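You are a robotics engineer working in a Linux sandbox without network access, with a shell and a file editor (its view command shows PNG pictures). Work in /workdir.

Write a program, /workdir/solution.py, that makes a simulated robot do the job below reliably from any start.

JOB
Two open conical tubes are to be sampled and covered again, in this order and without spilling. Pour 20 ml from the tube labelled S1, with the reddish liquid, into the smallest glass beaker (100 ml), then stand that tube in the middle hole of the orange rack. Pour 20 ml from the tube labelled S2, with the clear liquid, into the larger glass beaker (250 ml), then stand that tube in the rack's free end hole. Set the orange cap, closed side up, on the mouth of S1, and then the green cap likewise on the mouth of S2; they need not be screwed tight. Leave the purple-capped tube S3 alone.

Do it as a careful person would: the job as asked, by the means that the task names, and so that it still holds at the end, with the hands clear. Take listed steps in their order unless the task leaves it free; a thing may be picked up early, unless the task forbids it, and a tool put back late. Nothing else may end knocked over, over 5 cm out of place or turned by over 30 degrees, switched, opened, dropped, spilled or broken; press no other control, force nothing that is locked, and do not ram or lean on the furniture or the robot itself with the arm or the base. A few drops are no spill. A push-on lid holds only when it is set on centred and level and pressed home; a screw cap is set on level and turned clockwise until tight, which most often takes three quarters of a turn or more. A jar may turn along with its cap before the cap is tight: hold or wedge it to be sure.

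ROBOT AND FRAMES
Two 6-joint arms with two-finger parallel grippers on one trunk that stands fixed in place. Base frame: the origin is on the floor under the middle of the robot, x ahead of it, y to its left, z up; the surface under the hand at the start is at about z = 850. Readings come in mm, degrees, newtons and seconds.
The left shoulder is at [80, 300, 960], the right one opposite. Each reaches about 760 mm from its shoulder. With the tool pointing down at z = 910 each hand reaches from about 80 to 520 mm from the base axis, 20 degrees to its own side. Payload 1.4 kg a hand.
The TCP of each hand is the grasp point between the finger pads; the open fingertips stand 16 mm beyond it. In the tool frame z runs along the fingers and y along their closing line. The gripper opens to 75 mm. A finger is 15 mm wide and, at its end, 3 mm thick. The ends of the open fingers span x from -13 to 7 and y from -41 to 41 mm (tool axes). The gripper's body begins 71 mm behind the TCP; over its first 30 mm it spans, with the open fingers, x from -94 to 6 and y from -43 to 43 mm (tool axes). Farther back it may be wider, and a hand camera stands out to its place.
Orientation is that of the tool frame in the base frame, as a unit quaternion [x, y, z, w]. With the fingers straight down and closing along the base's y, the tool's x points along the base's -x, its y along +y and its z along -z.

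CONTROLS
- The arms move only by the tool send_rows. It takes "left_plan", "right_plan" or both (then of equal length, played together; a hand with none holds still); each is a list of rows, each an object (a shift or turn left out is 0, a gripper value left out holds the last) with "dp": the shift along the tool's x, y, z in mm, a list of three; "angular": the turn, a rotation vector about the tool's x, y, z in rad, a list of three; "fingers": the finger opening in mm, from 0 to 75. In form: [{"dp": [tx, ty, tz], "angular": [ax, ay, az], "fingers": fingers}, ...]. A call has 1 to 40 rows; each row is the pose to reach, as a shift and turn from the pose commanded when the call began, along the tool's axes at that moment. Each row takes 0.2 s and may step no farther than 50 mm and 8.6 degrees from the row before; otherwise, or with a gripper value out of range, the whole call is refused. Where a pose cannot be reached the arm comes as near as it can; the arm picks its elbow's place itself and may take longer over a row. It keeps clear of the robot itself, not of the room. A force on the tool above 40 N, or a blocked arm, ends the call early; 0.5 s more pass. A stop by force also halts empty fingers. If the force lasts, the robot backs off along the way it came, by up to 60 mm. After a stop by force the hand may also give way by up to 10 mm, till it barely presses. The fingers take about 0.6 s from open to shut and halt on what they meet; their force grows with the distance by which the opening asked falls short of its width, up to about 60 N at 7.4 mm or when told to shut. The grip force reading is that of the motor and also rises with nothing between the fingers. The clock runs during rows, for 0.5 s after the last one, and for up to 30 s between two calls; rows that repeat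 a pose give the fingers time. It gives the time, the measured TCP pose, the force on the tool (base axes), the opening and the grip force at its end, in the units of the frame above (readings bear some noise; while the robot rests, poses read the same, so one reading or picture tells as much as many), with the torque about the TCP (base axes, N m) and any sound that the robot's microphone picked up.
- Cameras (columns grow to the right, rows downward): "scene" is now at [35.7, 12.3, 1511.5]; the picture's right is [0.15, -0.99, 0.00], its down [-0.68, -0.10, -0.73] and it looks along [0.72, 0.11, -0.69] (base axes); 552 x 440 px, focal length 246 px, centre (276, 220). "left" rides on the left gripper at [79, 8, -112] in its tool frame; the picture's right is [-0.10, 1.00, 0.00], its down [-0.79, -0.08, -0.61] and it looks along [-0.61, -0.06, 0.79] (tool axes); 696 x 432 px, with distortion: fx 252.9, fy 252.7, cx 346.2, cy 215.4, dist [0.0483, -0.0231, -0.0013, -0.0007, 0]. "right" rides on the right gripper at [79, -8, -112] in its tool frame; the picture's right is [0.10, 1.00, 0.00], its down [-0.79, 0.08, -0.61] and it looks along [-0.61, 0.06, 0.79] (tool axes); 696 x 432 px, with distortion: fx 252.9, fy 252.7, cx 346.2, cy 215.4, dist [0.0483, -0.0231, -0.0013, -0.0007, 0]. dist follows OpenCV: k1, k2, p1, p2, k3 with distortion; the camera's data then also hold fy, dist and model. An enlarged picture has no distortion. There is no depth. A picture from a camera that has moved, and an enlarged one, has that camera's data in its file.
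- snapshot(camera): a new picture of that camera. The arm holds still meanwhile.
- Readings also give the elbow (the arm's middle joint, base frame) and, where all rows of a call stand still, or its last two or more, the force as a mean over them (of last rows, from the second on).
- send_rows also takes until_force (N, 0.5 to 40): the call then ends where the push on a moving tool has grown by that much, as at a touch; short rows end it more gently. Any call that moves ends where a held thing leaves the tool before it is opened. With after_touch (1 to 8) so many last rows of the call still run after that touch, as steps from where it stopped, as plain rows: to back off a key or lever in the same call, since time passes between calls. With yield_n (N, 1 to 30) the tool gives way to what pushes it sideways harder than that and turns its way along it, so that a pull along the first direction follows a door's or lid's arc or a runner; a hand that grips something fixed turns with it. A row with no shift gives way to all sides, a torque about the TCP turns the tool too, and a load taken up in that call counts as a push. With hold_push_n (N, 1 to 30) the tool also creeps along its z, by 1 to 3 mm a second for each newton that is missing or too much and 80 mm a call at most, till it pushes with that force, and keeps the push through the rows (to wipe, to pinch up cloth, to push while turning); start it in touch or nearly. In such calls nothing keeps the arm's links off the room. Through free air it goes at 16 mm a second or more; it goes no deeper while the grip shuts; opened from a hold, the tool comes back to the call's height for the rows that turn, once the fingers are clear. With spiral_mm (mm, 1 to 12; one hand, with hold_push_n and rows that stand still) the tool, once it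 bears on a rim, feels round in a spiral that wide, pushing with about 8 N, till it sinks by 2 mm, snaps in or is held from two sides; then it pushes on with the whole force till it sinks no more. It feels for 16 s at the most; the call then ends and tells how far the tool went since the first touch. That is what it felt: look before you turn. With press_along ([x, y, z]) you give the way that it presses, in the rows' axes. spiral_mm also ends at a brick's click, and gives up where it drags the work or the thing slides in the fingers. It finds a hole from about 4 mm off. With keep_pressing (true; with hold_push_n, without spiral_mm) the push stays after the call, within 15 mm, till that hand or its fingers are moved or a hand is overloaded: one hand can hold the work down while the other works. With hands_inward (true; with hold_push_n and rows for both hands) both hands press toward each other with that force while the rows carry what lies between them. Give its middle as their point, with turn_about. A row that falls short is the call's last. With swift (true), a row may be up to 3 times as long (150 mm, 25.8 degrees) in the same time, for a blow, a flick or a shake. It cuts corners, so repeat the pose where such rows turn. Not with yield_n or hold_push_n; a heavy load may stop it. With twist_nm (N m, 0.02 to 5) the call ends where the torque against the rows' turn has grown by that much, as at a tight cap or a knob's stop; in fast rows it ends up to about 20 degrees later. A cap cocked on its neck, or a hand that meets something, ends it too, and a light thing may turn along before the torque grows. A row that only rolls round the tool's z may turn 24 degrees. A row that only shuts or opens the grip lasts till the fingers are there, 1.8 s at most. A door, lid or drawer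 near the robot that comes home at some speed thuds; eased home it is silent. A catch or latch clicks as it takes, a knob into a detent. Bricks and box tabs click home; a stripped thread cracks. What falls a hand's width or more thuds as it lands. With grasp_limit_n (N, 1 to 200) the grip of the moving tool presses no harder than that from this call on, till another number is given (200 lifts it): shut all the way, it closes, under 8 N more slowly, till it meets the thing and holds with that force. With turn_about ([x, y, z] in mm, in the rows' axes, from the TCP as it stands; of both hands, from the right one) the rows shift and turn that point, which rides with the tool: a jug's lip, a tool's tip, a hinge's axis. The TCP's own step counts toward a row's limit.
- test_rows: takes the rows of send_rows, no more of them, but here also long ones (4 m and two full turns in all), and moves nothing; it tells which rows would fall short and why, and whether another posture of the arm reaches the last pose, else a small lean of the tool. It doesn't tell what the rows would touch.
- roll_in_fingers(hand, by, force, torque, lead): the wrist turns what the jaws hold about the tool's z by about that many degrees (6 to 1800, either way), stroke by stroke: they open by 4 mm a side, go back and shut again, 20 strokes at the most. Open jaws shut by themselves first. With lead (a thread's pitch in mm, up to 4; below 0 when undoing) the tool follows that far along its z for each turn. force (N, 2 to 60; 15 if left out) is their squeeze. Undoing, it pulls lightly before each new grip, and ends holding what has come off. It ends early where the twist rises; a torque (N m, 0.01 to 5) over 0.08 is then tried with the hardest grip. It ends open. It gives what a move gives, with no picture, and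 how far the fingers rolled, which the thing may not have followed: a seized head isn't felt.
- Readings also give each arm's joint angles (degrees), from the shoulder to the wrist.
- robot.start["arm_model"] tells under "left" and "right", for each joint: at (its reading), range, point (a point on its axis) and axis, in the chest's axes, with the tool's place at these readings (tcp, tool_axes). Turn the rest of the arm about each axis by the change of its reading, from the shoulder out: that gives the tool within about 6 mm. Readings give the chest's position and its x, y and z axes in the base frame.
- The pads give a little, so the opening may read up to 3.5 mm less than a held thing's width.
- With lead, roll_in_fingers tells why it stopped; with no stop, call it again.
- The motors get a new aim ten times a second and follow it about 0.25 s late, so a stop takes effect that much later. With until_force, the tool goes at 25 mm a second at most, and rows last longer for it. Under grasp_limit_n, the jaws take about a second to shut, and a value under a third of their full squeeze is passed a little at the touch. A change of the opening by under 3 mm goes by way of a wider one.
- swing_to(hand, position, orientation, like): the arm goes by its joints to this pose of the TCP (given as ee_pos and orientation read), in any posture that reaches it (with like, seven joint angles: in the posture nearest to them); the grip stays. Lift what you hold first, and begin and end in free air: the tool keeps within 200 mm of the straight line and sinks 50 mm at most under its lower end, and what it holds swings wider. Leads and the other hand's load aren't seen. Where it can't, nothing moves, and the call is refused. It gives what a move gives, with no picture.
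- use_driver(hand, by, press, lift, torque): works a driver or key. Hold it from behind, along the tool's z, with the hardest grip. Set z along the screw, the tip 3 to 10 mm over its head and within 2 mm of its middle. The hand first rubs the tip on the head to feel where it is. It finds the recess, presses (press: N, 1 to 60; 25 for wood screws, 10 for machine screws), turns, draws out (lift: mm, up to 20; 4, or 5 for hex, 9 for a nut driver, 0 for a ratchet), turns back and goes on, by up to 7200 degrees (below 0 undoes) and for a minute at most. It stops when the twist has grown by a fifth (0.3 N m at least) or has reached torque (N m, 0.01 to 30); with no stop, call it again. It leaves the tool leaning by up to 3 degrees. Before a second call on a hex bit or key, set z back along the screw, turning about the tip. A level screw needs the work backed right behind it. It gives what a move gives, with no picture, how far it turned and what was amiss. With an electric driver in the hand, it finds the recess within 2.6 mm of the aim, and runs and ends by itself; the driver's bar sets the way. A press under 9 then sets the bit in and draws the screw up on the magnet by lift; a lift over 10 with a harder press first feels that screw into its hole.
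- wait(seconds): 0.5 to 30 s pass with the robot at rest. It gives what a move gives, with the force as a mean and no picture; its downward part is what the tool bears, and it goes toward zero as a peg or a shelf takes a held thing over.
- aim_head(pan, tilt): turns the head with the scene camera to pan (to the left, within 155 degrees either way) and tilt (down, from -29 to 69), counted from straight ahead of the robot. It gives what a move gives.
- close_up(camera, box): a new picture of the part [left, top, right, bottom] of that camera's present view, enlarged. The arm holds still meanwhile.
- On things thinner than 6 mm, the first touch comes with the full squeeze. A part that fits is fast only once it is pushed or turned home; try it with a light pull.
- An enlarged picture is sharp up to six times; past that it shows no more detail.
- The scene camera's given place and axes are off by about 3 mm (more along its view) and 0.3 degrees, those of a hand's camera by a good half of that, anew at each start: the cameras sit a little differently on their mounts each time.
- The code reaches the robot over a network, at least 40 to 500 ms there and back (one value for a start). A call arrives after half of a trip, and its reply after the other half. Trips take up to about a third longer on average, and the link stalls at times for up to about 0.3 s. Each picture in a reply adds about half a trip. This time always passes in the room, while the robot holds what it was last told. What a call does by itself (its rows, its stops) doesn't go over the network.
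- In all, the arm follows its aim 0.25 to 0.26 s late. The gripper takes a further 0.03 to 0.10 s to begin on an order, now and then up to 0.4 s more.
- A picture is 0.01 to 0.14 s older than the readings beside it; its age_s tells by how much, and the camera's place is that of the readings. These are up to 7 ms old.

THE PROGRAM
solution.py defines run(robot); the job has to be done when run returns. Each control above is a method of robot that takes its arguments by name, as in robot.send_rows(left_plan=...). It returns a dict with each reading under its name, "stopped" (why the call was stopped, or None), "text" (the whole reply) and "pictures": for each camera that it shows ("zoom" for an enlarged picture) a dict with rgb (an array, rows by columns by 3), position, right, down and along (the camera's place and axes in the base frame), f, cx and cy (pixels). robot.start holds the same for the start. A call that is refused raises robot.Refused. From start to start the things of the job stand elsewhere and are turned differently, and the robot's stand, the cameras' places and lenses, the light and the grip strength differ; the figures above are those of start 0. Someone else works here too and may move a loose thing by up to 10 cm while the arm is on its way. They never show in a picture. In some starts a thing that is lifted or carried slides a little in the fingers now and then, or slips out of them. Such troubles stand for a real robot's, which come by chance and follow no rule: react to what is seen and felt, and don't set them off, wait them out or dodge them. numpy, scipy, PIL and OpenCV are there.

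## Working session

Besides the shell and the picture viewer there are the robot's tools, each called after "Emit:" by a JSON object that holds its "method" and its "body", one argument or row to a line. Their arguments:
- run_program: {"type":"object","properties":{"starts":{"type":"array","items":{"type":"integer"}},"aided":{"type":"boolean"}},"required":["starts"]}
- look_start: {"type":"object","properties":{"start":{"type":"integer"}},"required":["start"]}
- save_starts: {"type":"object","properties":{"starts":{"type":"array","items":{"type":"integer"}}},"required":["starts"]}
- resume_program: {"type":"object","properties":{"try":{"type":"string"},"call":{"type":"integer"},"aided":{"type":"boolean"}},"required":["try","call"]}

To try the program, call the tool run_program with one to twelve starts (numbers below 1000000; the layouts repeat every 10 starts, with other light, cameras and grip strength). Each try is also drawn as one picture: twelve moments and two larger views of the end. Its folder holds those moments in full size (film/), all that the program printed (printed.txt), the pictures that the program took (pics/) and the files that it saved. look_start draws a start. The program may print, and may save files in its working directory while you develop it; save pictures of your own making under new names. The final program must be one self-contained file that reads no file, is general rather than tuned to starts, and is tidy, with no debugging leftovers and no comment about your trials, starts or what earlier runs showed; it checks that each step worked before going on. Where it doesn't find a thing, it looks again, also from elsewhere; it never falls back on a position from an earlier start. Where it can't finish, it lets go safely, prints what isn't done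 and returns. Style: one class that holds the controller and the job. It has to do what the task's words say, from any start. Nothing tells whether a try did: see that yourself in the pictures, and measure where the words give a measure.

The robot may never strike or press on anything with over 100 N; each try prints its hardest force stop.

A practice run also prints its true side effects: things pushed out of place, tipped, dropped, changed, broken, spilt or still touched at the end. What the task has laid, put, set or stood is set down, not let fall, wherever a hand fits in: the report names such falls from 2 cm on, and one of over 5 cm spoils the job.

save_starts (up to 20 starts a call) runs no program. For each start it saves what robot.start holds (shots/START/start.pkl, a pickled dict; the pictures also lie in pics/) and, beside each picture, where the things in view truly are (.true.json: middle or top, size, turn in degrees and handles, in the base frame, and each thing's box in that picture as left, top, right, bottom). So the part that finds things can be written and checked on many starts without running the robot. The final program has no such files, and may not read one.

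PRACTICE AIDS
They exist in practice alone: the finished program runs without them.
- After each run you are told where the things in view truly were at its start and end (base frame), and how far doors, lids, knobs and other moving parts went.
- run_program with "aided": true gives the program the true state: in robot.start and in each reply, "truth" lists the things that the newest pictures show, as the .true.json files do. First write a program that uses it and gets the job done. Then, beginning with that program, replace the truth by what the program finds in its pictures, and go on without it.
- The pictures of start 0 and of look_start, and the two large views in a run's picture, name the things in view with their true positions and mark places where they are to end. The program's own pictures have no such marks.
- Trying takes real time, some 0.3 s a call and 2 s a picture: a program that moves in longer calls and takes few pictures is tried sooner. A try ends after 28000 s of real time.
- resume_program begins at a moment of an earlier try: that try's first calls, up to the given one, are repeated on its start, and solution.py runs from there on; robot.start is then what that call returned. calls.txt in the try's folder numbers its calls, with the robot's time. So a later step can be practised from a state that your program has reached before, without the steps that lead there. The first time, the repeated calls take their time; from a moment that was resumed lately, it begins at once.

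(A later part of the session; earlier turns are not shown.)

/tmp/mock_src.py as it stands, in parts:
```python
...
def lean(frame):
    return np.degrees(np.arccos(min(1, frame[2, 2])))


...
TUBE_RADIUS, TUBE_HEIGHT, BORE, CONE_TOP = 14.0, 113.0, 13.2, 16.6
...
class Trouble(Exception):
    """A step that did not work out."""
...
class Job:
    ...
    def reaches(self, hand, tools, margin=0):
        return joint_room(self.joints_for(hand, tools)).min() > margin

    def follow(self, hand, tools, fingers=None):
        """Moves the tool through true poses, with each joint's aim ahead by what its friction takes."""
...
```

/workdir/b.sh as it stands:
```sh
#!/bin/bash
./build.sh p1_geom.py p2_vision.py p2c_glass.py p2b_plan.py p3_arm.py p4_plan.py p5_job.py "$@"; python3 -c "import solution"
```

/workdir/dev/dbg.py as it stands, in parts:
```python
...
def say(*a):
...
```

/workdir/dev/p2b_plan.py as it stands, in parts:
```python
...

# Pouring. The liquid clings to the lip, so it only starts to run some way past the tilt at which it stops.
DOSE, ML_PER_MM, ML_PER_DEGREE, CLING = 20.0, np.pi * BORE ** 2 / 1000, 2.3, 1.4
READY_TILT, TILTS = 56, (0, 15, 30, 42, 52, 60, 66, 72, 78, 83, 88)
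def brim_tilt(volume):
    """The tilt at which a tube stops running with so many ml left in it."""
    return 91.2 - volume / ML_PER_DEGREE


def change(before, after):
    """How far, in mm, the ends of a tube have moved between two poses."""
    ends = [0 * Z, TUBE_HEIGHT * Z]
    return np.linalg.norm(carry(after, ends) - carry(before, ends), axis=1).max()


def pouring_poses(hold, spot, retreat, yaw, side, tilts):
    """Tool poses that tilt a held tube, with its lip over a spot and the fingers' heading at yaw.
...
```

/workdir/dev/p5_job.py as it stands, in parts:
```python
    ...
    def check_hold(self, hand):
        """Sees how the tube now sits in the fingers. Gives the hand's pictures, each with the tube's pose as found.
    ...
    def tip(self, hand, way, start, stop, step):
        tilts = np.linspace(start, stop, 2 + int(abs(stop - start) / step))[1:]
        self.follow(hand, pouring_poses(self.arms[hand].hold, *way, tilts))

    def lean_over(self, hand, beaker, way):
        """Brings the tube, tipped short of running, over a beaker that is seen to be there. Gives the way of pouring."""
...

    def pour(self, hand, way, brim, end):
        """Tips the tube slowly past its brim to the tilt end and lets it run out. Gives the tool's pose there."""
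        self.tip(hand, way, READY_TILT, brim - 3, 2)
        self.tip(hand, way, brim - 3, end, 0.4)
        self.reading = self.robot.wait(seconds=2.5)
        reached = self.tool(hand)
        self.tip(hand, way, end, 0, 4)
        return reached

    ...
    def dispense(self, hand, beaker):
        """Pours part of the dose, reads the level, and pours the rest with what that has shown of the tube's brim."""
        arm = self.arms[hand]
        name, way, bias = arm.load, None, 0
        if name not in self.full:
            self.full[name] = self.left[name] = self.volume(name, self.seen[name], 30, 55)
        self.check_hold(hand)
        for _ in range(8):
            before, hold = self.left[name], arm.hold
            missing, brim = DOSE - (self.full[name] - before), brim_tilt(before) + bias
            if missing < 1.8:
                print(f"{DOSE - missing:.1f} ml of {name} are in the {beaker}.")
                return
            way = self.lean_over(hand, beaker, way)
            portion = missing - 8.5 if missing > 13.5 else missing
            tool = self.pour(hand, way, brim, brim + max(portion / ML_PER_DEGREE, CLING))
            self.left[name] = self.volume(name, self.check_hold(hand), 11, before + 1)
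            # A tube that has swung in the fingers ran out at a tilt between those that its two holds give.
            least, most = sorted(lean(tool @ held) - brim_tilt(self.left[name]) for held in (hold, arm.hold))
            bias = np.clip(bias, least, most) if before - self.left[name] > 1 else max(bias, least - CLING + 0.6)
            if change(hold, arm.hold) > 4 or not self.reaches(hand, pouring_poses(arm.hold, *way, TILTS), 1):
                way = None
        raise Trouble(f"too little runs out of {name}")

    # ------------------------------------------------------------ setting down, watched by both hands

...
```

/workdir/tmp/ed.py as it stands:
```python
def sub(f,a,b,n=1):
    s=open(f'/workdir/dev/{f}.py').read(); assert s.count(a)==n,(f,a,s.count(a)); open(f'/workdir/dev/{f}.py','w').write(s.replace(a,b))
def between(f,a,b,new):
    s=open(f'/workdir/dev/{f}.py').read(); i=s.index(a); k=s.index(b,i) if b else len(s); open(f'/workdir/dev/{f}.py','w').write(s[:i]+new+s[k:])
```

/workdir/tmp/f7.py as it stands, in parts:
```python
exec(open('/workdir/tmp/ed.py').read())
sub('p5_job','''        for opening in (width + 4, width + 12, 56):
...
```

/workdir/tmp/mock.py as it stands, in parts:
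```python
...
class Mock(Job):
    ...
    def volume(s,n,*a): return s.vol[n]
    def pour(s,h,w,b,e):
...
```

```bash
cd /workdir && cat dev/p3_arm.py dev/p4_plan.py dev/dbg.py dev/e13.py
```

```text
class Trouble(Exception):
    """A step that did not work out."""


class Slipped(Trouble):
    """A thing is not, or no longer, where the hand should have brought it."""


class Job:
    def __init__(self, robot):
        self.robot, self.reading = robot, robot.start
        self.views = {name: make_view(picture) for name, picture in robot.start["pictures"].items()}
        self.arms = {hand: self.new_arm(hand) for hand in SIDE}
        self.rack = None
        self.loose = {}                 # name: pose, of what stands on the bench
        self.racked = {"S3"}            # the tubes in the rack
        self.capped = {}                # cap: the tube that it is on
        self.seen = {}                  # name: the latest pictures of it from above
        self.full, self.left = {}, {}   # name: the ml in a tube before pouring, and now

    # ------------------------------------------------------------ the arms' true poses

    def new_arm(self, hand):
        """What is known of an arm. errors: joint offsets, base shift, camera shift and camera turn."""
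        q = self.joints(hand)
        read = pose(self.reading[hand + "_ee_pos"], Rotation.from_quat(self.reading[hand + "_orientation"]).as_matrix())
        return SimpleNamespace(start=q, aim=q, slack=np.zeros(6), lead=np.array([-FRICTION, FRICTION]), errors=np.zeros(15),
                               sightings=[], mount=inverse(read) @ self.views[hand].frame, load=None, hold=None, origin=None,
                               grip=TUBE_GRIPS[0])

    def joints(self, hand):
        """The joint readings, made finer by the tool's position, which is read with more digits."""
        q = np.array(self.reading[hand + "_joint angles"], float)[[0, 1, 3, 4, 5, 6]]
        if hand == "left":
            q = q * [-1, 1, 1, 1, -1, -1] + [0, 0, 0, 0, 180, 0]
        places = place(tool_pose(hand, q + 0.01 * np.eye(7, 6, -1)))
        slopes = (places[1:] - places[0]) / 0.01
        return q + slopes @ np.linalg.solve(slopes.T @ slopes + 4 * np.eye(3), self.reading[hand + "_ee_pos"] - places[0])

    def true_pose(self, hand, q, slack, errors):
        return shifted(tool_pose(hand, q + errors[:6] + sag(q) + slack), errors[6:9])

    def tool(self, hand):
        return self.true_pose(hand, self.joints(hand), self.arms[hand].slack, self.arms[hand].errors)

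    def joints_for(self, hand, tool):
        """The joint readings at which the tool truly has this pose."""
        errors = self.arms[hand].errors
        q = joint_angles(hand, shifted(tool, -errors[6:9])) - errors[:6]
        return q - sag(q)

    def mount(self, hand, errors):
        return shifted(self.arms[hand].mount, errors[9:12]) @ from_step(np.r_[0, 0, 0, errors[12:]])

    def learn_arm(self, hand):
        """Fits the arm's errors to all that its camera has seen of the rack."""
        arm = self.arms[hand]
        q, slack, seen, root = (np.array(part) for part in zip(*arm.sightings))

        def misses(errors):
            steps = to_step(inverse(self.true_pose(hand, q, slack, errors) @ self.mount(hand, errors) @ seen) @ self.rack)
            at_start = place(self.true_pose(hand, arm.start, 0, errors) - tool_pose(hand, arm.start))
            return np.r_[np.einsum("nij,ni->nj", root, steps).ravel(), errors[:6] / [0.7, 0.7, 0.7, 3, 2, 3],
                         at_start / [6, 6, 3], errors[9:12] / 1.7, errors[12:] / 0.2]

        for _ in range(4):
            miss = misses(arm.errors)
            slopes = np.column_stack([(misses(arm.errors + 1e-3 * axis) - miss) / 1e-3 for axis in np.eye(15)])
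            arm.errors = arm.errors - np.linalg.lstsq(slopes, miss, rcond=None)[0]

    def sight_rack(self, hand):
        """Finds the rack in the hand's camera and learns from it where the hand truly is."""
        arm, view = self.arms[hand], self.look(hand)
        guess = self.rack if len(arm.sightings) > 1 else swivel_onto_rack(view, self.rack, 4 if arm.sightings else 9)
        fit = fit_rack(view, guess, [15, 15, 15, 4, 4, 4], 10)
        if fit and fit.share > 0.4:
            lever = np.eye(6)
            lever[:3, 3:] = np.radians(np.cross(np.eye(3), carry(inverse(fit.frame), place(view.frame))))
            noise = inverse(fit.weight + 1e-4 * np.eye(6)) + lever @ np.diag([0.5] * 3 + [0.1] * 3) ** 2 @ lever.T
            arm.sightings.append((self.joints(hand), arm.slack, inverse(view.frame) @ fit.frame, np.linalg.cholesky(inverse(noise))))
            self.learn_arm(hand)

    def calibrate(self, hand):
        """Shows the rack to the hand's camera from six poses, and makes sure that it has stayed in place."""
        arm, side = self.arms[hand], SIDE[hand]
        for _ in range(3):
            rack, arm.sightings = self.rack, []
            for x, y, z, yaw, pitch, roll in ((-110, 130, 190, 0, 62, 0), (-70, 60, 190, -25, 66, -35),
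                                              (-40, 100, 230, 0, 45, -70), (-130, 90, 190, 10, 30, 0),
                                              (-90, 130, 220, -10, 40, 65), (-90, 110, 210, 15, 45, 0)):
                point = place(rack) + [x, side * y, z]
                tool = pose(point, heading(self.bearing(hand, point) + side * yaw, pitch, side * roll))
                if self.reaches(hand, tool):
                    self.move(hand, tool)
                    self.sight_rack(hand)
            self.park(hand)
            self.find_rack()
            if len(arm.sightings) >= 4 and np.linalg.norm(place(self.rack) - place(rack)) < 2:
                return
        raise Trouble(f"the {hand} hand's camera does not make out the rack")

    # ------------------------------------------------------------ moving

    def play(self, hand, aims, fingers=None, **options):
        """Sends the arm through these joint aims, one to a row."""
        arm = self.arms[hand]
        for first in range(0, len(aims), 40):
            part = np.array(aims[first:first + 40])
            steps = to_step(inverse(tool_pose(hand, arm.aim)) @ tool_pose(hand, part))
            rows = [{"dp": step[:3].tolist(), "angular": np.radians(step[3:]).tolist()} for step in steps]
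            if fingers is not None:
                rows[0]["fingers"] = float(fingers)
            before = self.joints(hand)
            self.reading = self.robot.send_rows(**{hand + "_plan": rows}, **options)
            reversed_ = np.abs(np.diff([arm.aim, *part], axis=0)).sum(0) > np.abs(part[-1] - arm.aim) + 0.6
            arm.aim, q = part[-1], self.joints(hand)
            arm.slack = np.clip(np.where(reversed_, q - arm.aim, arm.slack + before - q), -BACKLASH, BACKLASH)
            if self.reading["stopped"] or np.abs(q - arm.aim).max() > 6:
                arm.aim = q
                raise Trouble(f"the {hand} arm stopped short ({self.reading['stopped']})")
            if arm.load and not self.holds(hand, arm.load):
                lost, arm.load = arm.load, None
                raise Slipped(f"{lost} slips out of the fingers")

    def reaches(self, hand, tools, margin=0):
        return joint_room(self.joints_for(hand, tools)).min() > margin

    def follow(self, hand, tools, fingers=None):
        """Moves the tool through true poses, with each joint's aim ahead by what its friction takes."""
        if not self.reaches(hand, tools):
            raise Trouble(f"a pose is out of the {hand} arm's reach")
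        arm, now = self.arms[hand], self.joints(hand)
        aims, mark, way = [], self.joints_for(hand, self.tool(hand)), np.zeros(6)
        for q in self.joints_for(hand, tools):
            moving = np.abs(q - mark) > 0.07
            way, mark = np.where(moving, np.sign(q - mark), way), np.where(moving, q, mark)
            aims.append(np.where(way == 0, arm.aim, q + np.where(way > 0, arm.lead[1], arm.lead[0]) + way * BACKLASH))
        self.play(hand, aims + aims[-1:], fingers)
        lead, moved = arm.aim - self.joints(hand), (self.joints(hand) - now) * way > 0.25
        for joint in np.flatnonzero(moved):
            known = arm.lead[int(way[joint] > 0)]
            known[joint] += 0.5 * np.clip(lead[joint] - known[joint], -0.3, 0.3)

    def move(self, hand, target, mm=30, degrees=6, fingers=None):
        self.follow(hand, between(self.tool(hand), target, mm, degrees), fingers)

    def slopes(self, hand, point):
        """How a point that rides with the tool moves for one degree of each joint."""
        places = carry(tool_pose(hand, self.joints(hand) + 0.01 * np.eye(7, 6, -1)), [point])[:, 0]
        return (places[1:] - places[0]) / 0.01

    def nudge(self, hand, change, rows=2):
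        """Turns some joints a little; the others get aims at which their friction holds them still."""
        arm, q = self.arms[hand], self.joints(hand)
        (back, forth), lead = arm.lead, arm.aim - q
        lead = np.select([change > 0, change < 0], [np.maximum(lead, forth) + arm.slack + BACKLASH,
                                                    np.minimum(lead, back) + arm.slack - BACKLASH], (back + forth) / 2)
        self.play(hand, np.linspace(arm.aim, q + change + lead, rows)[1:].tolist() + [q + change + lead])

    def settle(self, hand, target, point=(0, 0, 0), mm=1.0):
        """Brings a point that rides with the tool to where a target pose has it.

        The joints stick and slip, so as few as can do it take part: one each for sideways, up and ahead.
        """
        for attempt in range(10):
            miss, slopes = carry(target, point) - carry(self.tool(hand), point), self.slopes(hand, point)
            if np.linalg.norm(miss * [1, 1, 0.6]) < mm * (1 + attempt / 15):
                return
            for sideways in (PAN, YAW, ROLL):
                used = [sideways, SHOULDER, PITCH]
                turns = np.linalg.solve(slopes[used].T, miss)
                if abs(turns[0]) > 0.33:
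                    break
            change = np.zeros(6)
            change[used] = np.clip(turns, -1.5, 1.5) * (np.abs(turns) * np.linalg.norm(slopes[used], axis=1) > 0.55 * mm)
            self.nudge(hand, change)

    def dip(self, hand, point, mm):
        """Lowers a point that rides with the tool by the shoulder alone, which keeps it on its line."""
        self.nudge(hand, np.eye(6)[SHOULDER] * mm / -self.slopes(hand, point)[SHOULDER, 2], 3 + int(mm / 2))

    def rise(self, hand, mm=15):
        """Straight up to the height at which hand and load clear everything."""
        tool, height = self.tool(hand), self.arms[hand].grip.travel
        if place(tool)[2] < height - 18:
            self.move(hand, raised(tool, height), mm)

    def park(self, hand):
        self.rise(hand)
        self.move(hand, pose((345, 340 * SIDE[hand], TRAVEL), heading(0, 56)), 25 if self.arms[hand].load else 35)

    def set_fingers(self, hand, opening, **options):
        self.play(hand, [self.arms[hand].aim] * 4, opening, **options)

    def holds(self, hand, name):
        return abs(self.reading[hand + "_grip_width"] + 1 - 2 * SHAPES[name].radius) < 4

    # ------------------------------------------------------------ looking

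    def look(self, camera, around=None, margin=0.2):
        """A picture with the camera's true pose; enlarged to the points in around, if there are any."""
        wide = self.views[camera]
        if camera in SIDE:
            wide.frame = self.tool(camera) @ self.mount(camera, self.arms[camera].errors)
        if around is None:
            view = self.views[camera] = make_view(self.robot.snapshot(camera=camera)["pictures"][camera])
        else:
            size, pixels = np.array(wide.rgb.shape[1::-1]), project(wide, around)
            half = size * np.clip((np.ptp(pixels, axis=0) / size).max() * (1 + margin), 1 / 6, 0.95) / 2
            middle = np.clip((pixels.min(0) + pixels.max(0)) / 2, half, size - half)
            part = np.r_[middle - half, middle + half].round().astype(int).tolist()
            view = make_view(self.robot.close_up(camera=camera, box=part)["pictures"]["zoom"], wide.bench)
        if camera in SIDE:
            view.frame = wide.frame
        return view

    def find_rack(self):
        """Finds the rack with the head's camera. Its y points from the end with S3 to the other."""
        for pan in (None, 12, -12, 0):
            if pan is not None:
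                self.reading = self.robot.aim_head(pan=pan, tilt=48)
            known = self.rack if pan is None else None
            guess = rough_rack(self.look("scene")) if known is None else known
            if guess is None:
                continue
            view = self.look("scene", carry(guess, box((-36, -110, 0), (36, 110, 120))))
            fit = fit_rack(view, guess, [15, 15, 0.01, 0.01, 0.01, 10], 25 if known is None else 8)
            if fit and fit.share > (0.4 if known is None else 0.56):
                ends = [fit.frame, fit.frame @ pose(rotation=turn(Z, 180))]
                cap = pose((0, HOLES["S3"], RACK_FLOOR + TUBE_HEIGHT - 9))
                self.rack = max(ends, key=lambda end: home_in([view], PURPLE_CAP, end @ cap, SLIDE, 8)[1])
                return
        raise Trouble("the rack is not to be seen")

    def spot(self, camera, name, frame, ways=SLIDE, reach=12, plain=0.5):
        """A picture that shows a thing plainly near a pose, with its pose there as found; else None."""
        shape = SHAPES[name]
        view = self.look(camera, extent(shape, frame), 0.4)
        view.found, score = home_in([view], shape, frame, ways, reach)
        return view if score > plain else None

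    def hunt(self, camera, views, name):
        """Searches pictures of the bench for a thing, takes a closer look and notes its place. Tells whether it is there."""
        def taken(spots):
            return gaps(spots + Z, self.posts([name]), self.rack) < SHAPES[name].radius - 6

        frame, score = max((search(view, SHAPES[name], taken) for view in views), key=lambda found: found[1])
        view = score > 0.25 and self.spot(camera, name, frame, plain=0.45)
        if view:
            self.loose[name], self.seen[name] = view.found, [view]
        return bool(view)

    def survey(self, needed=None):
        """Brings the places of all things up to date. For one that is needed now the hands' cameras search too."""
        self.find_rack()
        views = [self.look("scene", box((345, y - 150, BENCH), (720, y + 150, BENCH + 80)), 0) for y in (-170, 0, 170)]
        away = [arm.load for arm in self.arms.values()] + [*self.racked, *self.capped]
        before, self.loose = self.loose, {}
        for name in (name for name in SHAPES if name not in away):
            if name in before and name != needed and max(
                    home_in([view], SHAPES[name], before[name], SLIDE, 4)[1] for view in views) > 0.65:
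                self.loose[name] = before[name]
            elif not self.hunt("scene", views, name) and name in before and name != needed:
                self.loose[name] = before[name]
        for hand, y in [(hand, y) for y in (170, 270) for hand in SIDE]:
            if needed and needed not in self.loose:
                self.move(hand, pose((400, y * SIDE[hand], TRAVEL + 30), heading(-10 * SIDE[hand], 62)), 20)
                self.hunt(hand, [self.look(hand)], needed)
                self.park(hand)
        if needed and needed not in self.loose:
            raise Trouble(f"{needed} is not to be seen")

    # ------------------------------------------------------------ planning

    def hole(self, name):
        """The pose of a tube that stands in its hole of the rack."""
        return self.rack @ pose((0, HOLES[name], RACK_FLOOR))

    def posts(self, skip=()):
        """The things as upright cylinders: x, y, radius and the height of the top."""
        return ([(*place(frame)[:2], SHAPES[name].radius + 0.5, BENCH + SHAPES[name].height)
                 for name, frame in self.loose.items() if name not in skip]
                + [(*place(self.hole(name))[:2], CAP_RADIUS, BENCH + 123) for name in self.racked if name not in skip])

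    def room(self, hand, tools, opening, skip=(), hold=None):
        """For each pose, the least gap in mm between the arm, with the tube it holds, and the things."""
        q = self.joints_for(hand, tools)
        reach = joint_room(q)
        balls = hand_balls(hand, opening)
        if hold is not None:
            balls = np.vstack([balls, np.column_stack([carry(hold, tube_balls()[:, :3]), tube_balls()[:, 3]])])
        middles, radii = arm_balls(hand, tools, np.nan_to_num(q))
        points, radii = np.concatenate([carry(tools, balls[:, :3]), middles], -2), np.r_[balls[:, 3], radii]
        gap = (gaps(points, self.posts(skip), self.rack) - radii).min(-1)
        return np.where(reach < 3, -100, np.minimum(gap, 4 * reach))

    def bearing(self, hand, point):
        away = point - arm_base(hand)
        return np.degrees(np.arctan2(away[1], away[0]))

    def plan_reach(self, hand, point, hold, opening, skip, entry=np.eye(4), depth=0, offsets=np.arange(-60, 61, 5.0)):
        """The best way to face a thing that comes down to a point, tilted as in entry, and goes on upright by some depth.

        Gives its worth and the tool's pose at the point.
        """
        way = np.concatenate([pose(np.linspace(0, CLEAR - point[2], 6)[:, None] * Z, entry[:3, :3]),
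                              pose(np.linspace(0, -depth, 3)[:, None] * Z)])
        tools = pose(point, turn(Z, self.bearing(hand, point) + offsets)) @ way[:, None] @ inverse(hold)
        worth = np.minimum(self.room(hand, tools, opening, skip).min(0), 22) - 0.06 * np.abs(offsets)
        return worth.max(), tools[0, worth.argmax()]

    def plan_pick(self, name, point):
        """The best way to take a thing at a point: its worth, the hand, the grip and the tool's pose."""
        plans = []
        for rank, grip in enumerate(TUBE_GRIPS if name in HOLES else CAP_GRIPS):
            for hand in SIDE:
                worth, tool = self.plan_reach(hand, point, grip.hold, grip.opening, [name])
                plans.append((min(worth, 6) + 0.02 * SIDE[hand] * point[1] - 3 * rank, worth, hand, grip, tool))
        return max(plans, key=lambda plan: plan[0])[1:]

    def plan_pour(self, hand, name, beaker, hold):
        """The best way to pour into a beaker: its worth, and the spot, retreat, yaw and side for pouring_poses."""
        rim = carry(self.loose[beaker], SHAPES[beaker].height * Z)
        back = (arm_base(hand) - rim) * [1, 1, 0]
        retreat = unit(back) * max(0, np.linalg.norm(back) - 520) + (TRAVEL + TUBE_HEIGHT - GRIP_HEIGHT - rim[2]) * Z
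        offsets, best = np.arange(-48, 49, 8.0), (-np.inf, None)
        for side in (-72, -64, -56, -48, 48, 56, 64, 72):
            dry = stream_gap(hand, hold, side)
            for height in (20, 28, 38, 50):
                ways = [(rim + height * Z, retreat - height * Z, self.bearing(hand, rim) + offset, side) for offset in offsets]
                tools = np.array([pouring_poses(hold, *way, TILTS) for way in ways])
                room = np.minimum(self.room(hand, tools, 2 * TUBE_RADIUS, [name, beaker], hold).min(1),
                                  self.room(hand, tools, 2 * TUBE_RADIUS, [name], hold).min(1) + 8)
                worth = np.minimum(room, 18) - 0.04 * np.abs(offsets) - 0.15 * (height - 20) - 1.5 * max(0, 11 - dry)
                if worth.max() > best[0]:
                    best = worth.max(), ways[worth.argmax()]
        return best

    def plan_watch(self, hand, point, yaw):
        """A pose from which a free hand sees a point over the rack, heading as nearly as it can along yaw."""
        yaws = np.arange(-100, 101, 5.0)
        tools = pose(point * [1, 1, 0] + (BENCH + 205) * Z - turn(Z, yaws) @ (135 * X), heading(yaws, 50))
        worth = np.minimum(joint_room(self.joints_for(hand, tools)), 12) - 0.1 * np.abs(yaws - yaw)
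        return tools[worth.argmax()]

    def plan_peek(self, hand, point, yaw):
        """A steep pose just above a thing on the bench from which the hand sees it whole, heading nearly along yaw."""
        yaws, pitches = (part.ravel() for part in np.meshgrid(np.linspace(yaw, self.bearing(hand, point), 7), range(60, 35, -2)))
        tools = pose(point + 148 * Z - (20 + 5 * (60 - pitches[:, None])) * (turn(Z, yaws) @ X), heading(yaws, pitches))
        room = joint_room(self.joints_for(hand, np.array([tools, raised(tools)]))).min(0)
        return tools[(20 * np.minimum(room, 4) + pitches - 0.3 * np.abs(yaws - yaw)).argmax()]


# ======================= development only =======================
import pickle, sys, traceback
np.set_printoptions(precision=1,suppress=True,linewidth=170)
TUBE_GRIP,CAP_GRIP=TUBE_GRIPS[0],CAP_GRIPS[0]; OUT=open('log.txt','w',buffering=1)
LOG=[]; MOVES=[]; J=[None]; VERB=[True]
def say(*a):
    if VERB[0]: print(f"{J[0].reading['time']:.0f}",*a,file=OUT)
class Spy:
    def __init__(s,r): s.r=r; s.start=r.start; s.truth=r.start.get('truth'); s.Refused=r.Refused; s.n=0
    def __getattr__(s,k):
        f=getattr(s.r,k)
        def g(**kw):
            s.n+=1; o=f(**kw); s.truth=o.get('truth',s.truth)
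            if o.get('stopped') or 'ound' in o.get('text',''): print('   !!',s.n,k,o.get('stopped'),[l for l in o['text'].split('\n') if 'ound' in l])
            if k=='wait' and s.truth:
                j=J[0]; j.reading=o
                for h in SIDE:
                    if j.arms[h].load in HOLES: F=j.tool(h)@j.arms[h].hold; j.look(h); say('tipped',f'{lean(F):.1f}',*off(SHAPES['S1'],F))
            return o
        return g
def stack(): return '/'.join(f.name for f in traceback.extract_stack() if hasattr(Job,f.name) and f.name not in('run','look'))
_look=Job.look
def look(j,camera,around=None,margin=.2,tag=None):
    v=_look(j,camera,around,margin); v.call=j.robot.n
    LOG.append(dict(tag=tag or stack(),cam=camera,zoom=around is not None,view=v,model=v.frame,call=j.robot.n,time=j.reading['time'],truth=j.robot.truth,
        tool={h:j.tool(h) for h in SIDE},hold={h:j.arms[h].hold for h in SIDE},load={h:j.arms[h].load for h in SIDE},rack=j.rack,loose=dict(j.loose),fits=[]))
    for e in LOG[:-8]: 
        if e['view'] is not None and not any(e['view'] is w for w in [*j.views.values(),*sum(j.seen.values(),[])]): e['view'].rgb=None; e['view'].blurs={}
    return v
Job.look=look
_play=Job.play
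def play(j,h,aims,*a,**k):
    try: _play(j,h,aims,*a,**k)
    finally: MOVES.append(dict(call=j.robot.n,hand=h,aims=np.array(aims),q=j.joints(h),slack=j.arms[h].slack,tool=j.tool(h),errors=j.arms[h].errors,force=j.reading[h+'_wrist_force'],width=j.reading[h+'_grip_width'],tag=stack()))
Job.play=play
def near(p,name=None):
    c=[t for t in (J[0].robot.truth or []) if 'centre' in t and t['name'] in ((name,) if name else ('sample tube','beaker','tube cap'))]
    return min(c,key=lambda t:np.linalg.norm(np.array(t['centre'])-p)) if c else None
def off(shape,frame):
    p=carry(frame,[0,0,shape.height/2]); t=near(p,'sample tube' if shape.height>100 else 'beaker' if shape.height>50 else 'tube cap')
    return (p-t['centre'],t['tilt']) if t else ('','')
def sname(shape): return next((k for k,v in SHAPES.items() if v is shape),'top' if shape is TUBE_TOP else 'ends' if shape is TUBE_ENDS else 'purple')
def entry(v): return next(e for e in LOG[::-1] if e['call']==v.call)
def keep(views,shape,F,sc,guess=None):
    for v in views: e=entry(v); e['fits'].append(dict(name=sname(shape),calls=[v.call],guess=guess,frame=e['view'].frame@inverse(v.frame)@F,score=sc))
def err(shape,F): return ['err',*off(shape,F)] if J[0].robot.truth else []
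_home=home_in; _held=fit_held; _foot=fit_foot; _swing=fit_swing; LAST=[None]; NOTE=[]
def home_in(views,shape,frame,ways,reach):
    views=list(views); F,sc=_home(views,shape,frame,ways,reach); who=sys._getframe(1).f_code.co_name; LAST[0]=F
    if who not in('<genexpr>','<lambda>','<listcomp>','fit_held','search','fit_foot','fit_swing'):
        keep(views,shape,F,sc,frame); d=to_step(inverse(frame)@F)[:max(2,len(ways))]
        if who=='see_load': NOTE.append(f'top {sc:.2f} {d}')
        elif (entry(views[0])['cam']!='scene' and who!='inspect' and 'beaker' not in sname(shape)) or sc<.3 or np.abs(d[:2]).max()>6: say(views[0].call,who,entry(views[0])['cam'][0],sname(shape),f'{sc:.2f}','d',d,*err(shape,F))
    return F,sc
def fit_held(views,shape,frame):
    views=list(views); F,sc=_held(views,shape,frame); keep(views,shape,F,sc,frame); NOTE[:]=[f'{views[0].call} {sname(shape)[:6]} {sc:.2f} d {to_step(inverse(frame)@F)[:5]} lean {lean(F):.1f}']; return F,sc
def fit_swing(view,tube):
    S,sc=_swing(view,tube); keep([view],TUBE_ENDS,LAST[0],sc); NOTE[:]=[f'swing {sc:.2f}']; return S,sc
def fit_foot(views,tube):
    F,sc=_foot(views,tube); keep(views,TUBE_ENDS,F,sc)
    if len(views)>1: say(views[0].call,'HOLD',f'{sc:.2f}',to_step(inverse(TUBE_GRIP.hold)@F)[[0,1,2,4]],*NOTE)
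    else: NOTE[:]=[f'{sc:.2f} {sight_ways(views[0],tube)@to_step(inverse(tube)@F)}']
    return F,sc
_level=liquid_level
def liquid_level(views,red,low,high):
    r=_level(views,red,low,high); say('LEVEL',[v.call for v in views],f'{r[0]:.1f} {r[1]:.2f}',*[f'{_level([v],red,low,high)[0]:.1f}' for v in views])
    for v in views: v.level=r[0]
    return r
_fit=fit_rack
def fit_rack(view,guess,spread,reach):
    f=_fit(view,guess,spread,reach); who=sys._getframe(1).f_code.co_name
    entry(view)['rackfit']=f and f.frame
    if f is None or (who=='rack_views' and f.share<.45) or (who=='find_rack' and len(LOG)>3 and np.abs(to_step(inverse(guess)@f.frame)).max()>1): say(view.call,who,f and (f.count,round(f.share,2)),f and to_step(inverse(guess)@f.frame))
    return f
def wrap(name,show):
    f=getattr(Job,name)
    def g(j,*a,**k):
        r=f(j,*a,**k); show(j,r,*a,**k); return r
    setattr(Job,name,g)
def save(j):
    import copy
    S=copy.deepcopy({k:v for k,v in vars(j).items() if k not in('robot','reading')}); S['n']=j.robot.n
    for v in [*S['views'].values(),*sum(S['seen'].values(),[])]: v.blurs={}
    pickle.dump(S,open(f'job_{j.robot.n}.pkl','wb'))
def restore(robot,path):
    j=Job.__new__(Job); vars(j).update(pickle.load(open(path,'rb'))); j.robot=Spy(robot); j.reading=robot.start; J[0]=j
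    for a in j.arms.values(): a.grip=CAP_GRIP if a.load and 'cap' in a.load else TUBE_GRIP
    return j
wrap('calibrate',lambda j,r,h:say('calib',h,len(j.arms[h].sightings),j.arms[h].errors))
wrap('take',lambda j,r,h,n,g,T:(say(j.robot.n,'take',h,n,r,j.reading[h+'_grip_width'],j.reading[h+'_grasp_force']),save(j)))
wrap('pour',lambda j,r,h,w,b,e:say(f'POUR {e:.1f} reached {lean(r@j.arms[[k for k in SIDE if j.arms[k].load][0]].hold):.1f}'))
wrap('see_load',lambda j,r,h,n:say(' ',*NOTE,'miss',r))
wrap('lower_tube',lambda j,r,h,n:say('LOWER',r,f'{j.height_over(h,place(j.hole(n))):.1f}',j.reading[h+'_wrist_force']))
wrap('lower_cap',lambda j,r,h,n:say('CAP',r))
wrap('inspect',lambda j,r,n,s,F:say('INSPECT',n,r is not None and f'{place(r)-place(F)} {lean(r):.1f}'))
_init=Trouble.__init__
def tinit(s,*a): _init(s,*a); say('TROUBLE',*a); print('TROUBLE',*a)
Trouble.__init__=tinit
wrap('plan_pick',lambda j,r,n,p:say('pick plan',n,p,f'{r[0]:.0f}',r[1],r[2].opening))
wrap('plan_pour',lambda j,r,*a:say('pour plan',f'{r[0]:.0f}',r[1][0],f'{r[1][2]:.0f}',r[1][3]))
def dump():
    for e in LOG: e['view'].rgb=None; e['view'].blurs={}
    pickle.dump(LOG,open('log.pkl','wb')); pickle.dump(MOVES,open('moves.pkl','wb'))
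def run(robot):
    j=J[0]=Job(Spy(robot))
    try: j.run()
    finally: say('calls',j.robot.n); dump()
def run(robot):
    j=restore(robot,'/workdir/runs/029_start65/job_148.pkl'); h='left'; a=j.arms[h]; n='S2'; b='large beaker'
    try:
        v=j.volume(n,j.seen[n],30,55); j.check_hold(h); way=j.lean_over(h,b,None); brim=brim_tilt(v)
        T=j.pour(h,way,brim,brim+8/ML_PER_DEGREE); v=j.volume(n,j.check_hold(h),11,v+1); bias=lean(T@a.hold)-brim_tilt(v); print(f'{v:.1f} bias {bias:.2f}')
        for d,rows in ((2,0),(2.5,0),(3,0),(3.5,0),(2.5,0),(3,0),(2.5,3),(2,0),(2.5,0),(3,0),(4,0)):
            if v<14: break
            way=j.lean_over(h,b,way); brim=brim_tilt(v)+bias
            j.tip(h,way,READY_TILT,brim-3,2)
            up=np.linspace(brim-3,brim+d,2+int((d+3)/.4))[1:]
            j.follow(h,pouring_poses(a.hold,*way,[*up,*[brim+d]*(1+rows),*np.arange(brim+d-2,brim-9,-2)]))
            j.tip(h,way,brim-9,0,4)
            w=j.volume(n,j.check_hold(h),11,v+1); print(f'd {d} rows {rows}: {v-w:.1f} -> {w:.1f} swing {to_step(inverse(TUBE_GRIP.hold)@a.hold)[4]:.1f}'); v=w
    finally: dump()
```

```bash
cd /workdir && cat tmp/v.py; grep -h POUR runs/029_*/log.txt runs/028_*/log.txt 2>/dev/null | awk '{print $3,$5,$5-$3}' | tr '\n' ';'; echo; python3 tmp/v.py 029; cat tmp/mock.py; cat tmp/ed.py; cat build.sh
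```

```text
import re,glob,sys
for d in sorted(glob.glob('/workdir/runs/02[578]_*'))+sorted(glob.glob('/workdir/runs/0[3-9]*'))+sorted(glob.glob('/workdir/runs/029*')):
    out=[]
    for l in open((glob.glob(d+'/log.txt')+[d+'/printed.txt'])[0]):
        if re.search(r'take \w+ S',l): out.append([d[-11:-8]+d[-2:]+l.split()[4]])
        elif not out: continue
        elif m:=re.search(r'LEVEL \[.*?\] ([\d.]+)',l): out[-1].append(f'V{float(m[1])*.5474:.1f}')
        elif m:=re.search(r'reached ([\d.]+)',l): out[-1].append('t'+m[1])
        elif m:=re.search(r'tipped .* (\d+)$',l): out[-1].append('T'+m[1])
        elif m:=re.search(r'HOLD .* ?(-?\d+\.\d*) *\]',l): out[-1].append('s'+re.findall(r'-?\d+\.\d*',l.split(']')[0])[-1])
        elif m:=re.search(r'pour plan .* (\S+) (\S+)$',l): out[-1].append('side'+m[2])
    if d[-11:-8]>='027':
        for o in out: print(*o)
80.4 80.0 -0.4;82.9 82.5 -0.4;83.6 83.1 -0.5;83.6 83.6 0;78.2 77.6 -0.6;82.6 82.4 -0.2;83.2 82.9 -0.3;80.5 80.1 -0.4;84.6 84.3 -0.3;78.3 77.9 -0.4;82.8 82.5 -0.3;80.3 80.1 -0.2;84.7 84.7 0;78.2 78.1 -0.1;81.8 81.7 -0.1;80.4 80.0 -0.4;83.8 83.7 -0.1;78.4 77.9 -0.5;81.7 81.5 -0.2;82.1 81.8 -0.3;82.3 82.5 0.2;80.3 80.1 -0.2;83.1 83.0 -0.1;78.3 78.2 -0.1;82.0 81.7 -0.3;82.0 81.9 -0.1;82.0 81.7 -0.3;82.5 82.2 -0.3;80.5 80.1 -0.4;83.3 83.2 -0.1;78.2 77.9 -0.3;81.9 81.4 -0.5;
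02743S1 V36.3 s-0.4 side-56 T78 t80.7 s-7.6 V22.7 side-56 T85 t84.8 s-9.6 V15.1
02743S2 V41.6 s0.4 side48 T78 t78.2 s-1.2 V29.8 T83 t82.1 s-1.3 V20.5
02745S1 V36.3 s-0.1 side48 T80 t80.5 s-0.5 V25.9 T85 t85.2 s-0.5 V13.8
02745S2 V41.3 s0.2 side48 T78 t78.1 s-0.1 V29.6 T83 t82.2 s-0.5 V20.4 s-0.1
02746S1 V36.2 s-0.6 side-56 T82 t80.7 s-0.7 V23.9 T86 t84.2 s-0.9 V14.9 s0.3
02746S2 V41.3 s-1.6 side48 T76 t78.3 s-10. V35.6 side72 T79 t78.4 s-9.9 V27.8 s-10.5 side48
02747S1 V36.2 s-0.4 side48 side48 T80 t80.8 s-0.9 V26.9 T85 t85.7 s-0.9 V15.4
02747S2 V41.3 s-0.9 side56 T79 t78.4 s-1.2 V28.8 T83 t81.7 s-1.3 V20.7
02846S1 V36.3 s-0.1 side-56 T81 t79.8 s-0.5 V26.6 T85 t83.7 s-0.5 V16.4
02846S2 V41.2 s-1.6 side-48 T76 t77.7 s-4.7 V36.7
02848S1 V36.1 s-0.6 side48 T80 t80.2 s-0.8 V25.6 T84 t84.3 s-0.9 V17.0
02848S2 V41.5 s0. side-48 T78 t78.3 s-0. V30.8 T82 t82.3 s0.2 V23.6 T83 t83.5 s0.2 V19.7
02849S1 V35.7 s0.1 side48 T80 t80.3 s-1.5 V26.5 T85 t84.3 s-0.7 V16.9
02849S2 V41.2 s-0.8 side-56 T78 t77.9 s-1.1 V30.9 T82 t81.7 s-1.5 V22.1
02850S1 V36.6 s-0.9 side-48 T81 t79.9 s-1.1 V22.2 T84 t82.2 s0.4 V18.3
02850S2 V41.3 s-1.5 side48 T79 t78.1 s-2.7 V27.4 T83 t80.8 s-2.4 V20.1
02946S1 V36.3 s-2.9 side-48 t80.0 s-3.8 V23.0 t82.5 s-4.8 V22.3 t83.1 s-9. V22.1 side-48 t83.6 s-9.8 V16.5
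02946S2 V41.3 s-1.4 side-48 t77.6 s-1.4 V32.9 t82.4 s-7.6 V23.3 side48 t82.9 s-7.5 V19.2
02961S1 V36.1 s-0.1 side48 t80.1 s-0.6 V27.2 t84.3 s-0.6 V15.9
02961S2 V41.1 s0.1 side-56 t77.9 s-0.1 V32.6 t82.5 s-0.4 V21.7
02962S1 V36.5 s-0.3 side-48 t80.1 s-0.4 V27.3 t84.7 s-2. V16.1
02962S2 V41.3 s-0.2 side56 t78.1 s-3.6 V29.9 t81.7 s-5.8 V21.8
02963S1 V36.3 s-0.6 side-48 t80.0 s-3.8 V25.0 t83.7 s-4.6 V16.0
02963S2 V41.0 s-0.9 side-56 t77.9 s-2.9 V29.7 t81.5 s-6.8 V23.2 side-48 t81.8 s-6.9 V23.2 t82.5 s-6.4 V19.3
02964S1 V36.6 s-0.5 side-48 t80.1 s-1.2 V23.5 t83.0 s-1.3 V16.4
02964S2 V41.1 s0.5 side-48 t78.2 s0.3 V30.0 t81.7 s-4. V25.7 side48 t81.9 s-11. V24.5 side48
02964S2 s-1.6 side48 t81.7 s-0.8 V24.7 t82.2 s-1. V20.7
02965S1 V36.0 s0.2 side-56 t80.1 s-0.2 V23.5 t83.2 s-0.4 V16.0
02965S2 V41.5 s-1.1 side-48 t77.9 s-1.2 V30.7 t81.4 s-1.1 V22.9
"""offline mock: ideal arms + ideal vision; reports reach troubles and least gaps. usage: mock.py FIRST LAST [moved]"""
import sys,json,traceback,io,contextlib
for f in ('p1_geom','p2_vision','p2c_glass','p2b_plan','p3_arm','p4_plan','p5_job'):
    globals().setdefault('SRC',[]).append(open(f'/workdir/dev/{f}.py').read())
open('/tmp/mock_src.py','w').write(''.join(SRC)); exec(compile(''.join(SRC),'/tmp/mock_src.py','exec'))
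TUBE_GRIP,CAP_GRIP=TUBE_GRIPS[0],CAP_GRIPS[0]
np.set_printoptions(precision=1,suppress=True,linewidth=170)
def layout(s):
    T=json.load(open(f'/workdir/shots/{s%10}/pics/000_scene.true.json'))['things']; W={}
    r=np.array(next(t for t in T if t['name']=='tube rack')['centre'])*[1,1,0]+BENCH*Z
    tubes=sorted((t['centre'] for t in T if t['name']=='sample tube' and t['centre'][2]<908),key=lambda c:c[1])
    W['S1'],W['S2']=tubes
    for t in T:
        if t['name']=='beaker': W['small beaker' if t['size'][0]<60 else 'large beaker']=t['centre']
    W['orange cap']=r+[30,180,0]; W['green cap']=r+[50,250,0]
    return pose(r),{k:pose((v[0],v[1],BENCH)) for k,v in W.items()}
def fit_swing(v,t): return np.eye(4),1
def fit_foot(v,t): return (t@from_step(M.rng.normal(0,1,6)*[1.5,0,2,0,.7,0]*M.slides) if len(v)>1 else t),1
def home_in(v,s,f,w,r): return f,1
class Mock(Job):
    def __init__(s,seed,moved):
        global M; M=s; s.rng=rng=np.random.default_rng(seed); s.true_rack,s.W=layout(seed); s.slides=seed>=10 and rng.random()<.4; s.note=''; s.time=0
        s.rack=s.true_rack; s.loose=dict(s.W); s.racked={'S3'}; s.capped={}; s.seen={k:[] for k in s.W}; s.full={}; s.left={}; s.vol={'S1':36.3,'S2':41.3}; s.gaps={}
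        r=place(s.rack); s.scenery=[(r[0]+350,r[1]-130,32,905),(r[0]+320,r[1]-240,50,882),(r[0]+340,r[1]-360,45,1075),(r[0]+310,r[1]+500,60,1100)]
        if moved:
            k=rng.choice(list(s.W))
            for _ in range(200):
                p=place(s.W[k])+turn(Z,rng.uniform(0,360))@X*rng.uniform(40,100)
                if gaps(p[None]+Z,s.posts([k])+s.scenery,s.rack)[0]>SHAPES[k].radius+moved and p[0]>r[0]-40 and p[1]>r[1]-380: s.W[k]=pose(p); s.note=f'{k} to {p[:2]}'; break
        s.q={h:joint_angles(h,pose((398,301*SIDE[h],885),heading(0,89.5))) for h in SIDE}
        s.arms={h:SimpleNamespace(start=s.q[h],aim=s.q[h],slack=np.zeros(6),lead=np.zeros((2,6)),errors=np.zeros(15),sightings=[],mount=np.eye(4),load=None,hold=None,origin=None,grip=TUBE_GRIP) for h in SIDE}
        s.robot=SimpleNamespace(aim_head=lambda **k:None,wait=lambda **k:None,Refused=KeyboardInterrupt); s.opening_={h:75 for h in SIDE}
    def joints(s,h): return s.q[h]
    def balls(s,h,q):
        a=s.arms[h]; T=s.true_pose(h,q,0,a.errors); b=hand_balls(h,2*SHAPES[a.load].radius if a.load else s.opening_[h])
        if a.load in HOLES: b=np.vstack([b,np.column_stack([carry(a.hold,tube_balls()[:,:3]),tube_balls()[:,3]])])
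        m,r=arm_balls(h,T,q); return np.concatenate([carry(T,b[:,:3]),m],-2),np.r_[b[:,3],r]
    def play(s,h,aims,fingers=None,**o):
        if fingers is not None: s.opening_[h]=fingers
        q=np.array(aims); st=[f.name for f in traceback.extract_stack() if hasattr(Job,f.name)]; tag='/'.join(n for n in st[2:] if n not in('move','follow','play','nudge'))
        T=tool_pose(h,np.vstack([s.q[h],q])); d=to_step(inverse(T[:-1])@T[1:]); s.time+=.2*len(q)+.7
        assert np.linalg.norm(d[:,:3],axis=1).max()<50 and np.linalg.norm(d[:,3:],axis=1).max()<8.6,('row too long',tag)
        s.q[h]=s.arms[h].aim=q[-1]; P,R=s.balls(h,q); P2,R2=s.balls(OTHER[h],s.q[OTHER[h]][None])
        if s.arms[h].sightings:
            s.rec('arms',(np.linalg.norm(P[:,:,None]-P2[0],axis=-1)-R[:,None]-R2).min(),tag)
            s.rec('jump',10-np.abs(np.diff(q,axis=0,prepend=q[:1])).max()/2,tag)
            near=[k for k in s.W if np.linalg.norm((place(s.W[k])-place(T[-1]))[:2])<45 or np.linalg.norm((place(s.W[k])-place(T[0]))[:2])<45 and 'beaker' not in k]
            near=[k for k in near if 'beaker' not in k]
            posts=[(*place(f)[:2],SHAPES[k].radius,place(f)[2]+SHAPES[k].height) for k,f in s.W.items() if k not in near and k!=s.arms[h].load]+[(*place(s.hole('S3'))[:2],17.5,970)]
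            far=pose((0,0,-999)) if ('stand_in' in tag or 'cover' in tag) else s.rack
            s.rec('things',(gaps(P,posts,far)-R).min(),tag); s.rec('scenery',(gaps(P,s.scenery,pose((0,0,-999)))-R).min(),tag)
    def rec(s,k,g,tag):
        if g<s.gaps.get(k,(1e9,))[0]: s.gaps[k]=(g,tag)
    def settle(s,*a,**k): pass
    def holds(s,h,n): return True
    def look(s,c,*a): return SimpleNamespace(frame=np.eye(4))
    def find_rack(s): pass
    def sight_rack(s,h):
        a=s.arms[h]; a.sightings.append(1)
        if len(a.sightings)==1:
            a.errors[:6]=s.rng.normal(0,1,6)*[.5,.5,.5,3,2,2.5]; a.errors[6:9]=0; a.errors[6:9]=-place(s.true_pose(h,a.start,0,a.errors)-tool_pose(h,a.start))
    def survey(s,needed=None):
        away=[a.load for a in s.arms.values()]+[*s.racked,*s.capped]; s.loose={k:v for k,v in s.W.items() if k not in away}
    def spot(s,c,n,f,*a,**k): return SimpleNamespace(found=f)
    def has_slid(s,h): return False
    def volume(s,n,*a): return s.vol[n]
    def pour(s,h,w,b,e):
        r=Job.pour(s,h,w,b,e); n=s.arms[h].load; s.vol[n]=min(s.vol[n],(91.2-e)*2.3); s.plan=getattr(s,'plan',{}); s.plan[n]=f'{h[0]}{w[3]}/{w[0][2]-BENCH-(70.5 if n=="S1" else 95.5):.0f}/{s.worth:.0f}'; return r
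    def plan_pour(s,*a): r=Job.plan_pour(s,*a); s.worth=r[0]; return r
    def see_load(s,h,n): return place(s.tool(h)@s.arms[h].hold)-s.opening(n,s.hole(n))
    def rack_views(s,a): return {0:0}
    def let_go(s,h):
        a=s.arms[h]; s.W[a.load]=pose(place(s.tool(h)@a.hold)); Job.let_go(s,h)
    def give_up(s): s.where=[f.name+':'+str(f.lineno) for f in traceback.extract_tb(sys.exc_info()[2]) if f.name not in('run','with_load','follow')]
if __name__=='__main__':
    bad=0
    for seed in range(int(sys.argv[1]),int(sys.argv[2])):
        m=Mock(seed,int(sys.argv[3]) if len(sys.argv)>3 else 0); out=io.StringIO()
        with contextlib.redirect_stdout(out): m.run()
        t=out.getvalue().split('\n')[-2].split('Not done')[0]; ok=t.startswith('Both'); bad+=not ok
        low={k:f'{g:.0f} {tag}' for k,(g,tag) in m.gaps.items() if g<{'arms':25,'jump':3}.get(k,6)}
        low={k:v for k,v in low.items() if 'let_go' not in v or v[0]=='-'}
        if not ok or low or len(sys.argv)<5: print(seed,m.note,'ok' if ok else (t,m.where),*getattr(m,'plan',{}).values(),low)
    print('bad',bad)
def sub(f,a,b,n=1):
    s=open(f'/workdir/dev/{f}.py').read(); assert s.count(a)==n,(f,a,s.count(a)); open(f'/workdir/dev/{f}.py','w').write(s.replace(a,b))
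def between(f,a,b,new):
    s=open(f'/workdir/dev/{f}.py').read(); i=s.index(a); k=s.index(b,i) if b else len(s); open(f'/workdir/dev/{f}.py','w').write(s[:i]+new+s[k:])
#!/bin/bash
cd /workdir/dev; cat "$@" > ../solution.py
```

```bash
cd /workdir && cat > tmp/edit30.py <<'EOF'
import sys; sys.path.insert(0,'/workdir/tmp')
from ed import *
between('p5_job','    def pour(self, hand, way, brim, end):','    def volume(','''    def pour(self, hand, way, brim, portion):
        """Tips the tube slowly past its brim to let out so many ml. Gives the tool's pose that this amounts to."""
        hold, end = self.arms[hand].hold, brim + portion / ML_PER_DEGREE
        self.tip(hand, way, READY_TILT, brim - 3, 2)
        if end > brim + CLING:
            self.tip(hand, way, brim - 3, end, 0.4)
            self.reading = self.robot.wait(seconds=2.5)
            reached = self.tool(hand)
        else:
            down, back = np.arange(end + DAB, brim - 3, -0.4)[::-1], np.arange(end + DAB, brim - 9, -2)
            self.follow(hand, pouring_poses(hold, *way, [*down, *back]))
            reached, end = pouring_poses(hold, *way, [end])[0], back[-1]
        self.tip(hand, way, end, 0, 4)
        return reached

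''')
between('p5_job','        for _ in range(8):\n            before, hold','    # ------------------------------------------------------------ setting down','''        for attempt in range(9):
            before, hold = self.left[name], arm.hold
            missing = DOSE - (self.full[name] - before)
            if missing < 0.6 + 0.2 * attempt:
                print(f"{DOSE - missing:.1f} ml of {name} are in the {beaker}.")
                return
            way = self.lean_over(hand, beaker, way)
            portion = missing - (8.5 if missing > 13.5 else 0.5 if missing > 4 else 0.2)
            tool = self.pour(hand, way, brim_tilt(before) + bias, portion)
            self.left[name] = self.volume(name, self.check_hold(hand), 11, before + 1)
            # A tube that has swung in the fingers ran out at a tilt between those that its two holds give.
            least, most = sorted(lean(tool @ held) - brim_tilt(self.left[name]) for held in (hold, arm.hold))
            clung = portion > CLING * ML_PER_DEGREE and before - self.left[name] < 1
            bias = max(bias, least - CLING / 2) if clung else np.clip(bias, least, most)
            if change(hold, arm.hold) > 4 or not self.reaches(hand, pouring_poses(arm.hold, *way, TILTS), 1):
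                way = None
        raise Trouble(f"too little runs out of {name}")

''')
between('p2b_plan','# Pouring. The liquid clings','READY_TILT','''# Pouring. The liquid clings to the lip, so it only starts to run at CLING degrees past the tilt at which it stops.
# For less than that lets out, the tube is dabbed: it goes DAB degrees farther than the portion asks, and straight back.
DOSE, ML_PER_MM, ML_PER_DEGREE, CLING, DAB = 20.0, np.pi * BORE ** 2 / 1000, 2.3, 1.5, 1.7
''')
sub('dbg',"say(f'POUR {e:.1f} reached","say(f'POUR {b+e/2.3:.1f} portion {e:.1f} reached")
EOF
python3 tmp/edit30.py
sed -i 's|s.vol\[n\]=min(s.vol\[n\],(91.2-e)\*2.3)|s.vol[n]=min(s.vol[n],(91.2-b)*2.3-e)|' tmp/mock.py
sed -i "s|elif m:=re.search(r'reached (\[\\\\d.\]+)',l): out\[-1\].append('t'+m\[1\])|elif m:=re.search(r'(?:portion (\\\\S+) )?reached ([\\\\d.]+)',l): out[-1].append(f'p{m[1]}t{m[2]}')|; s|>='027'|>=(sys.argv[1:]+['027'])[0]|" tmp/v.py; cat tmp/v.py | sed -n 8,14p
python3 tmp/mock.py 0 10 0 q; ./b.sh dbg.py; rm -f log.txt
```

```text
        elif m:=re.search(r'(?:portion (\S+) )?reached ([\d.]+)',l): out[-1].append(f'p{m[1]}t{m[2]}')
        elif m:=re.search(r'tipped .* (\d+)$',l): out[-1].append('T'+m[1])
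        elif m:=re.search(r'HOLD .* ?(-?\d+\.\d*) *\]',l): out[-1].append('s'+re.findall(r'-?\d+\.\d*',l.split(']')[0])[-1])
        elif m:=re.search(r'pour plan .* (\S+) (\S+)$',l): out[-1].append('side'+m[2])
    if d[-11:-8]>=(sys.argv[1:]+['027'])[0]:
        for o in out: print(*o)
bad 0
```

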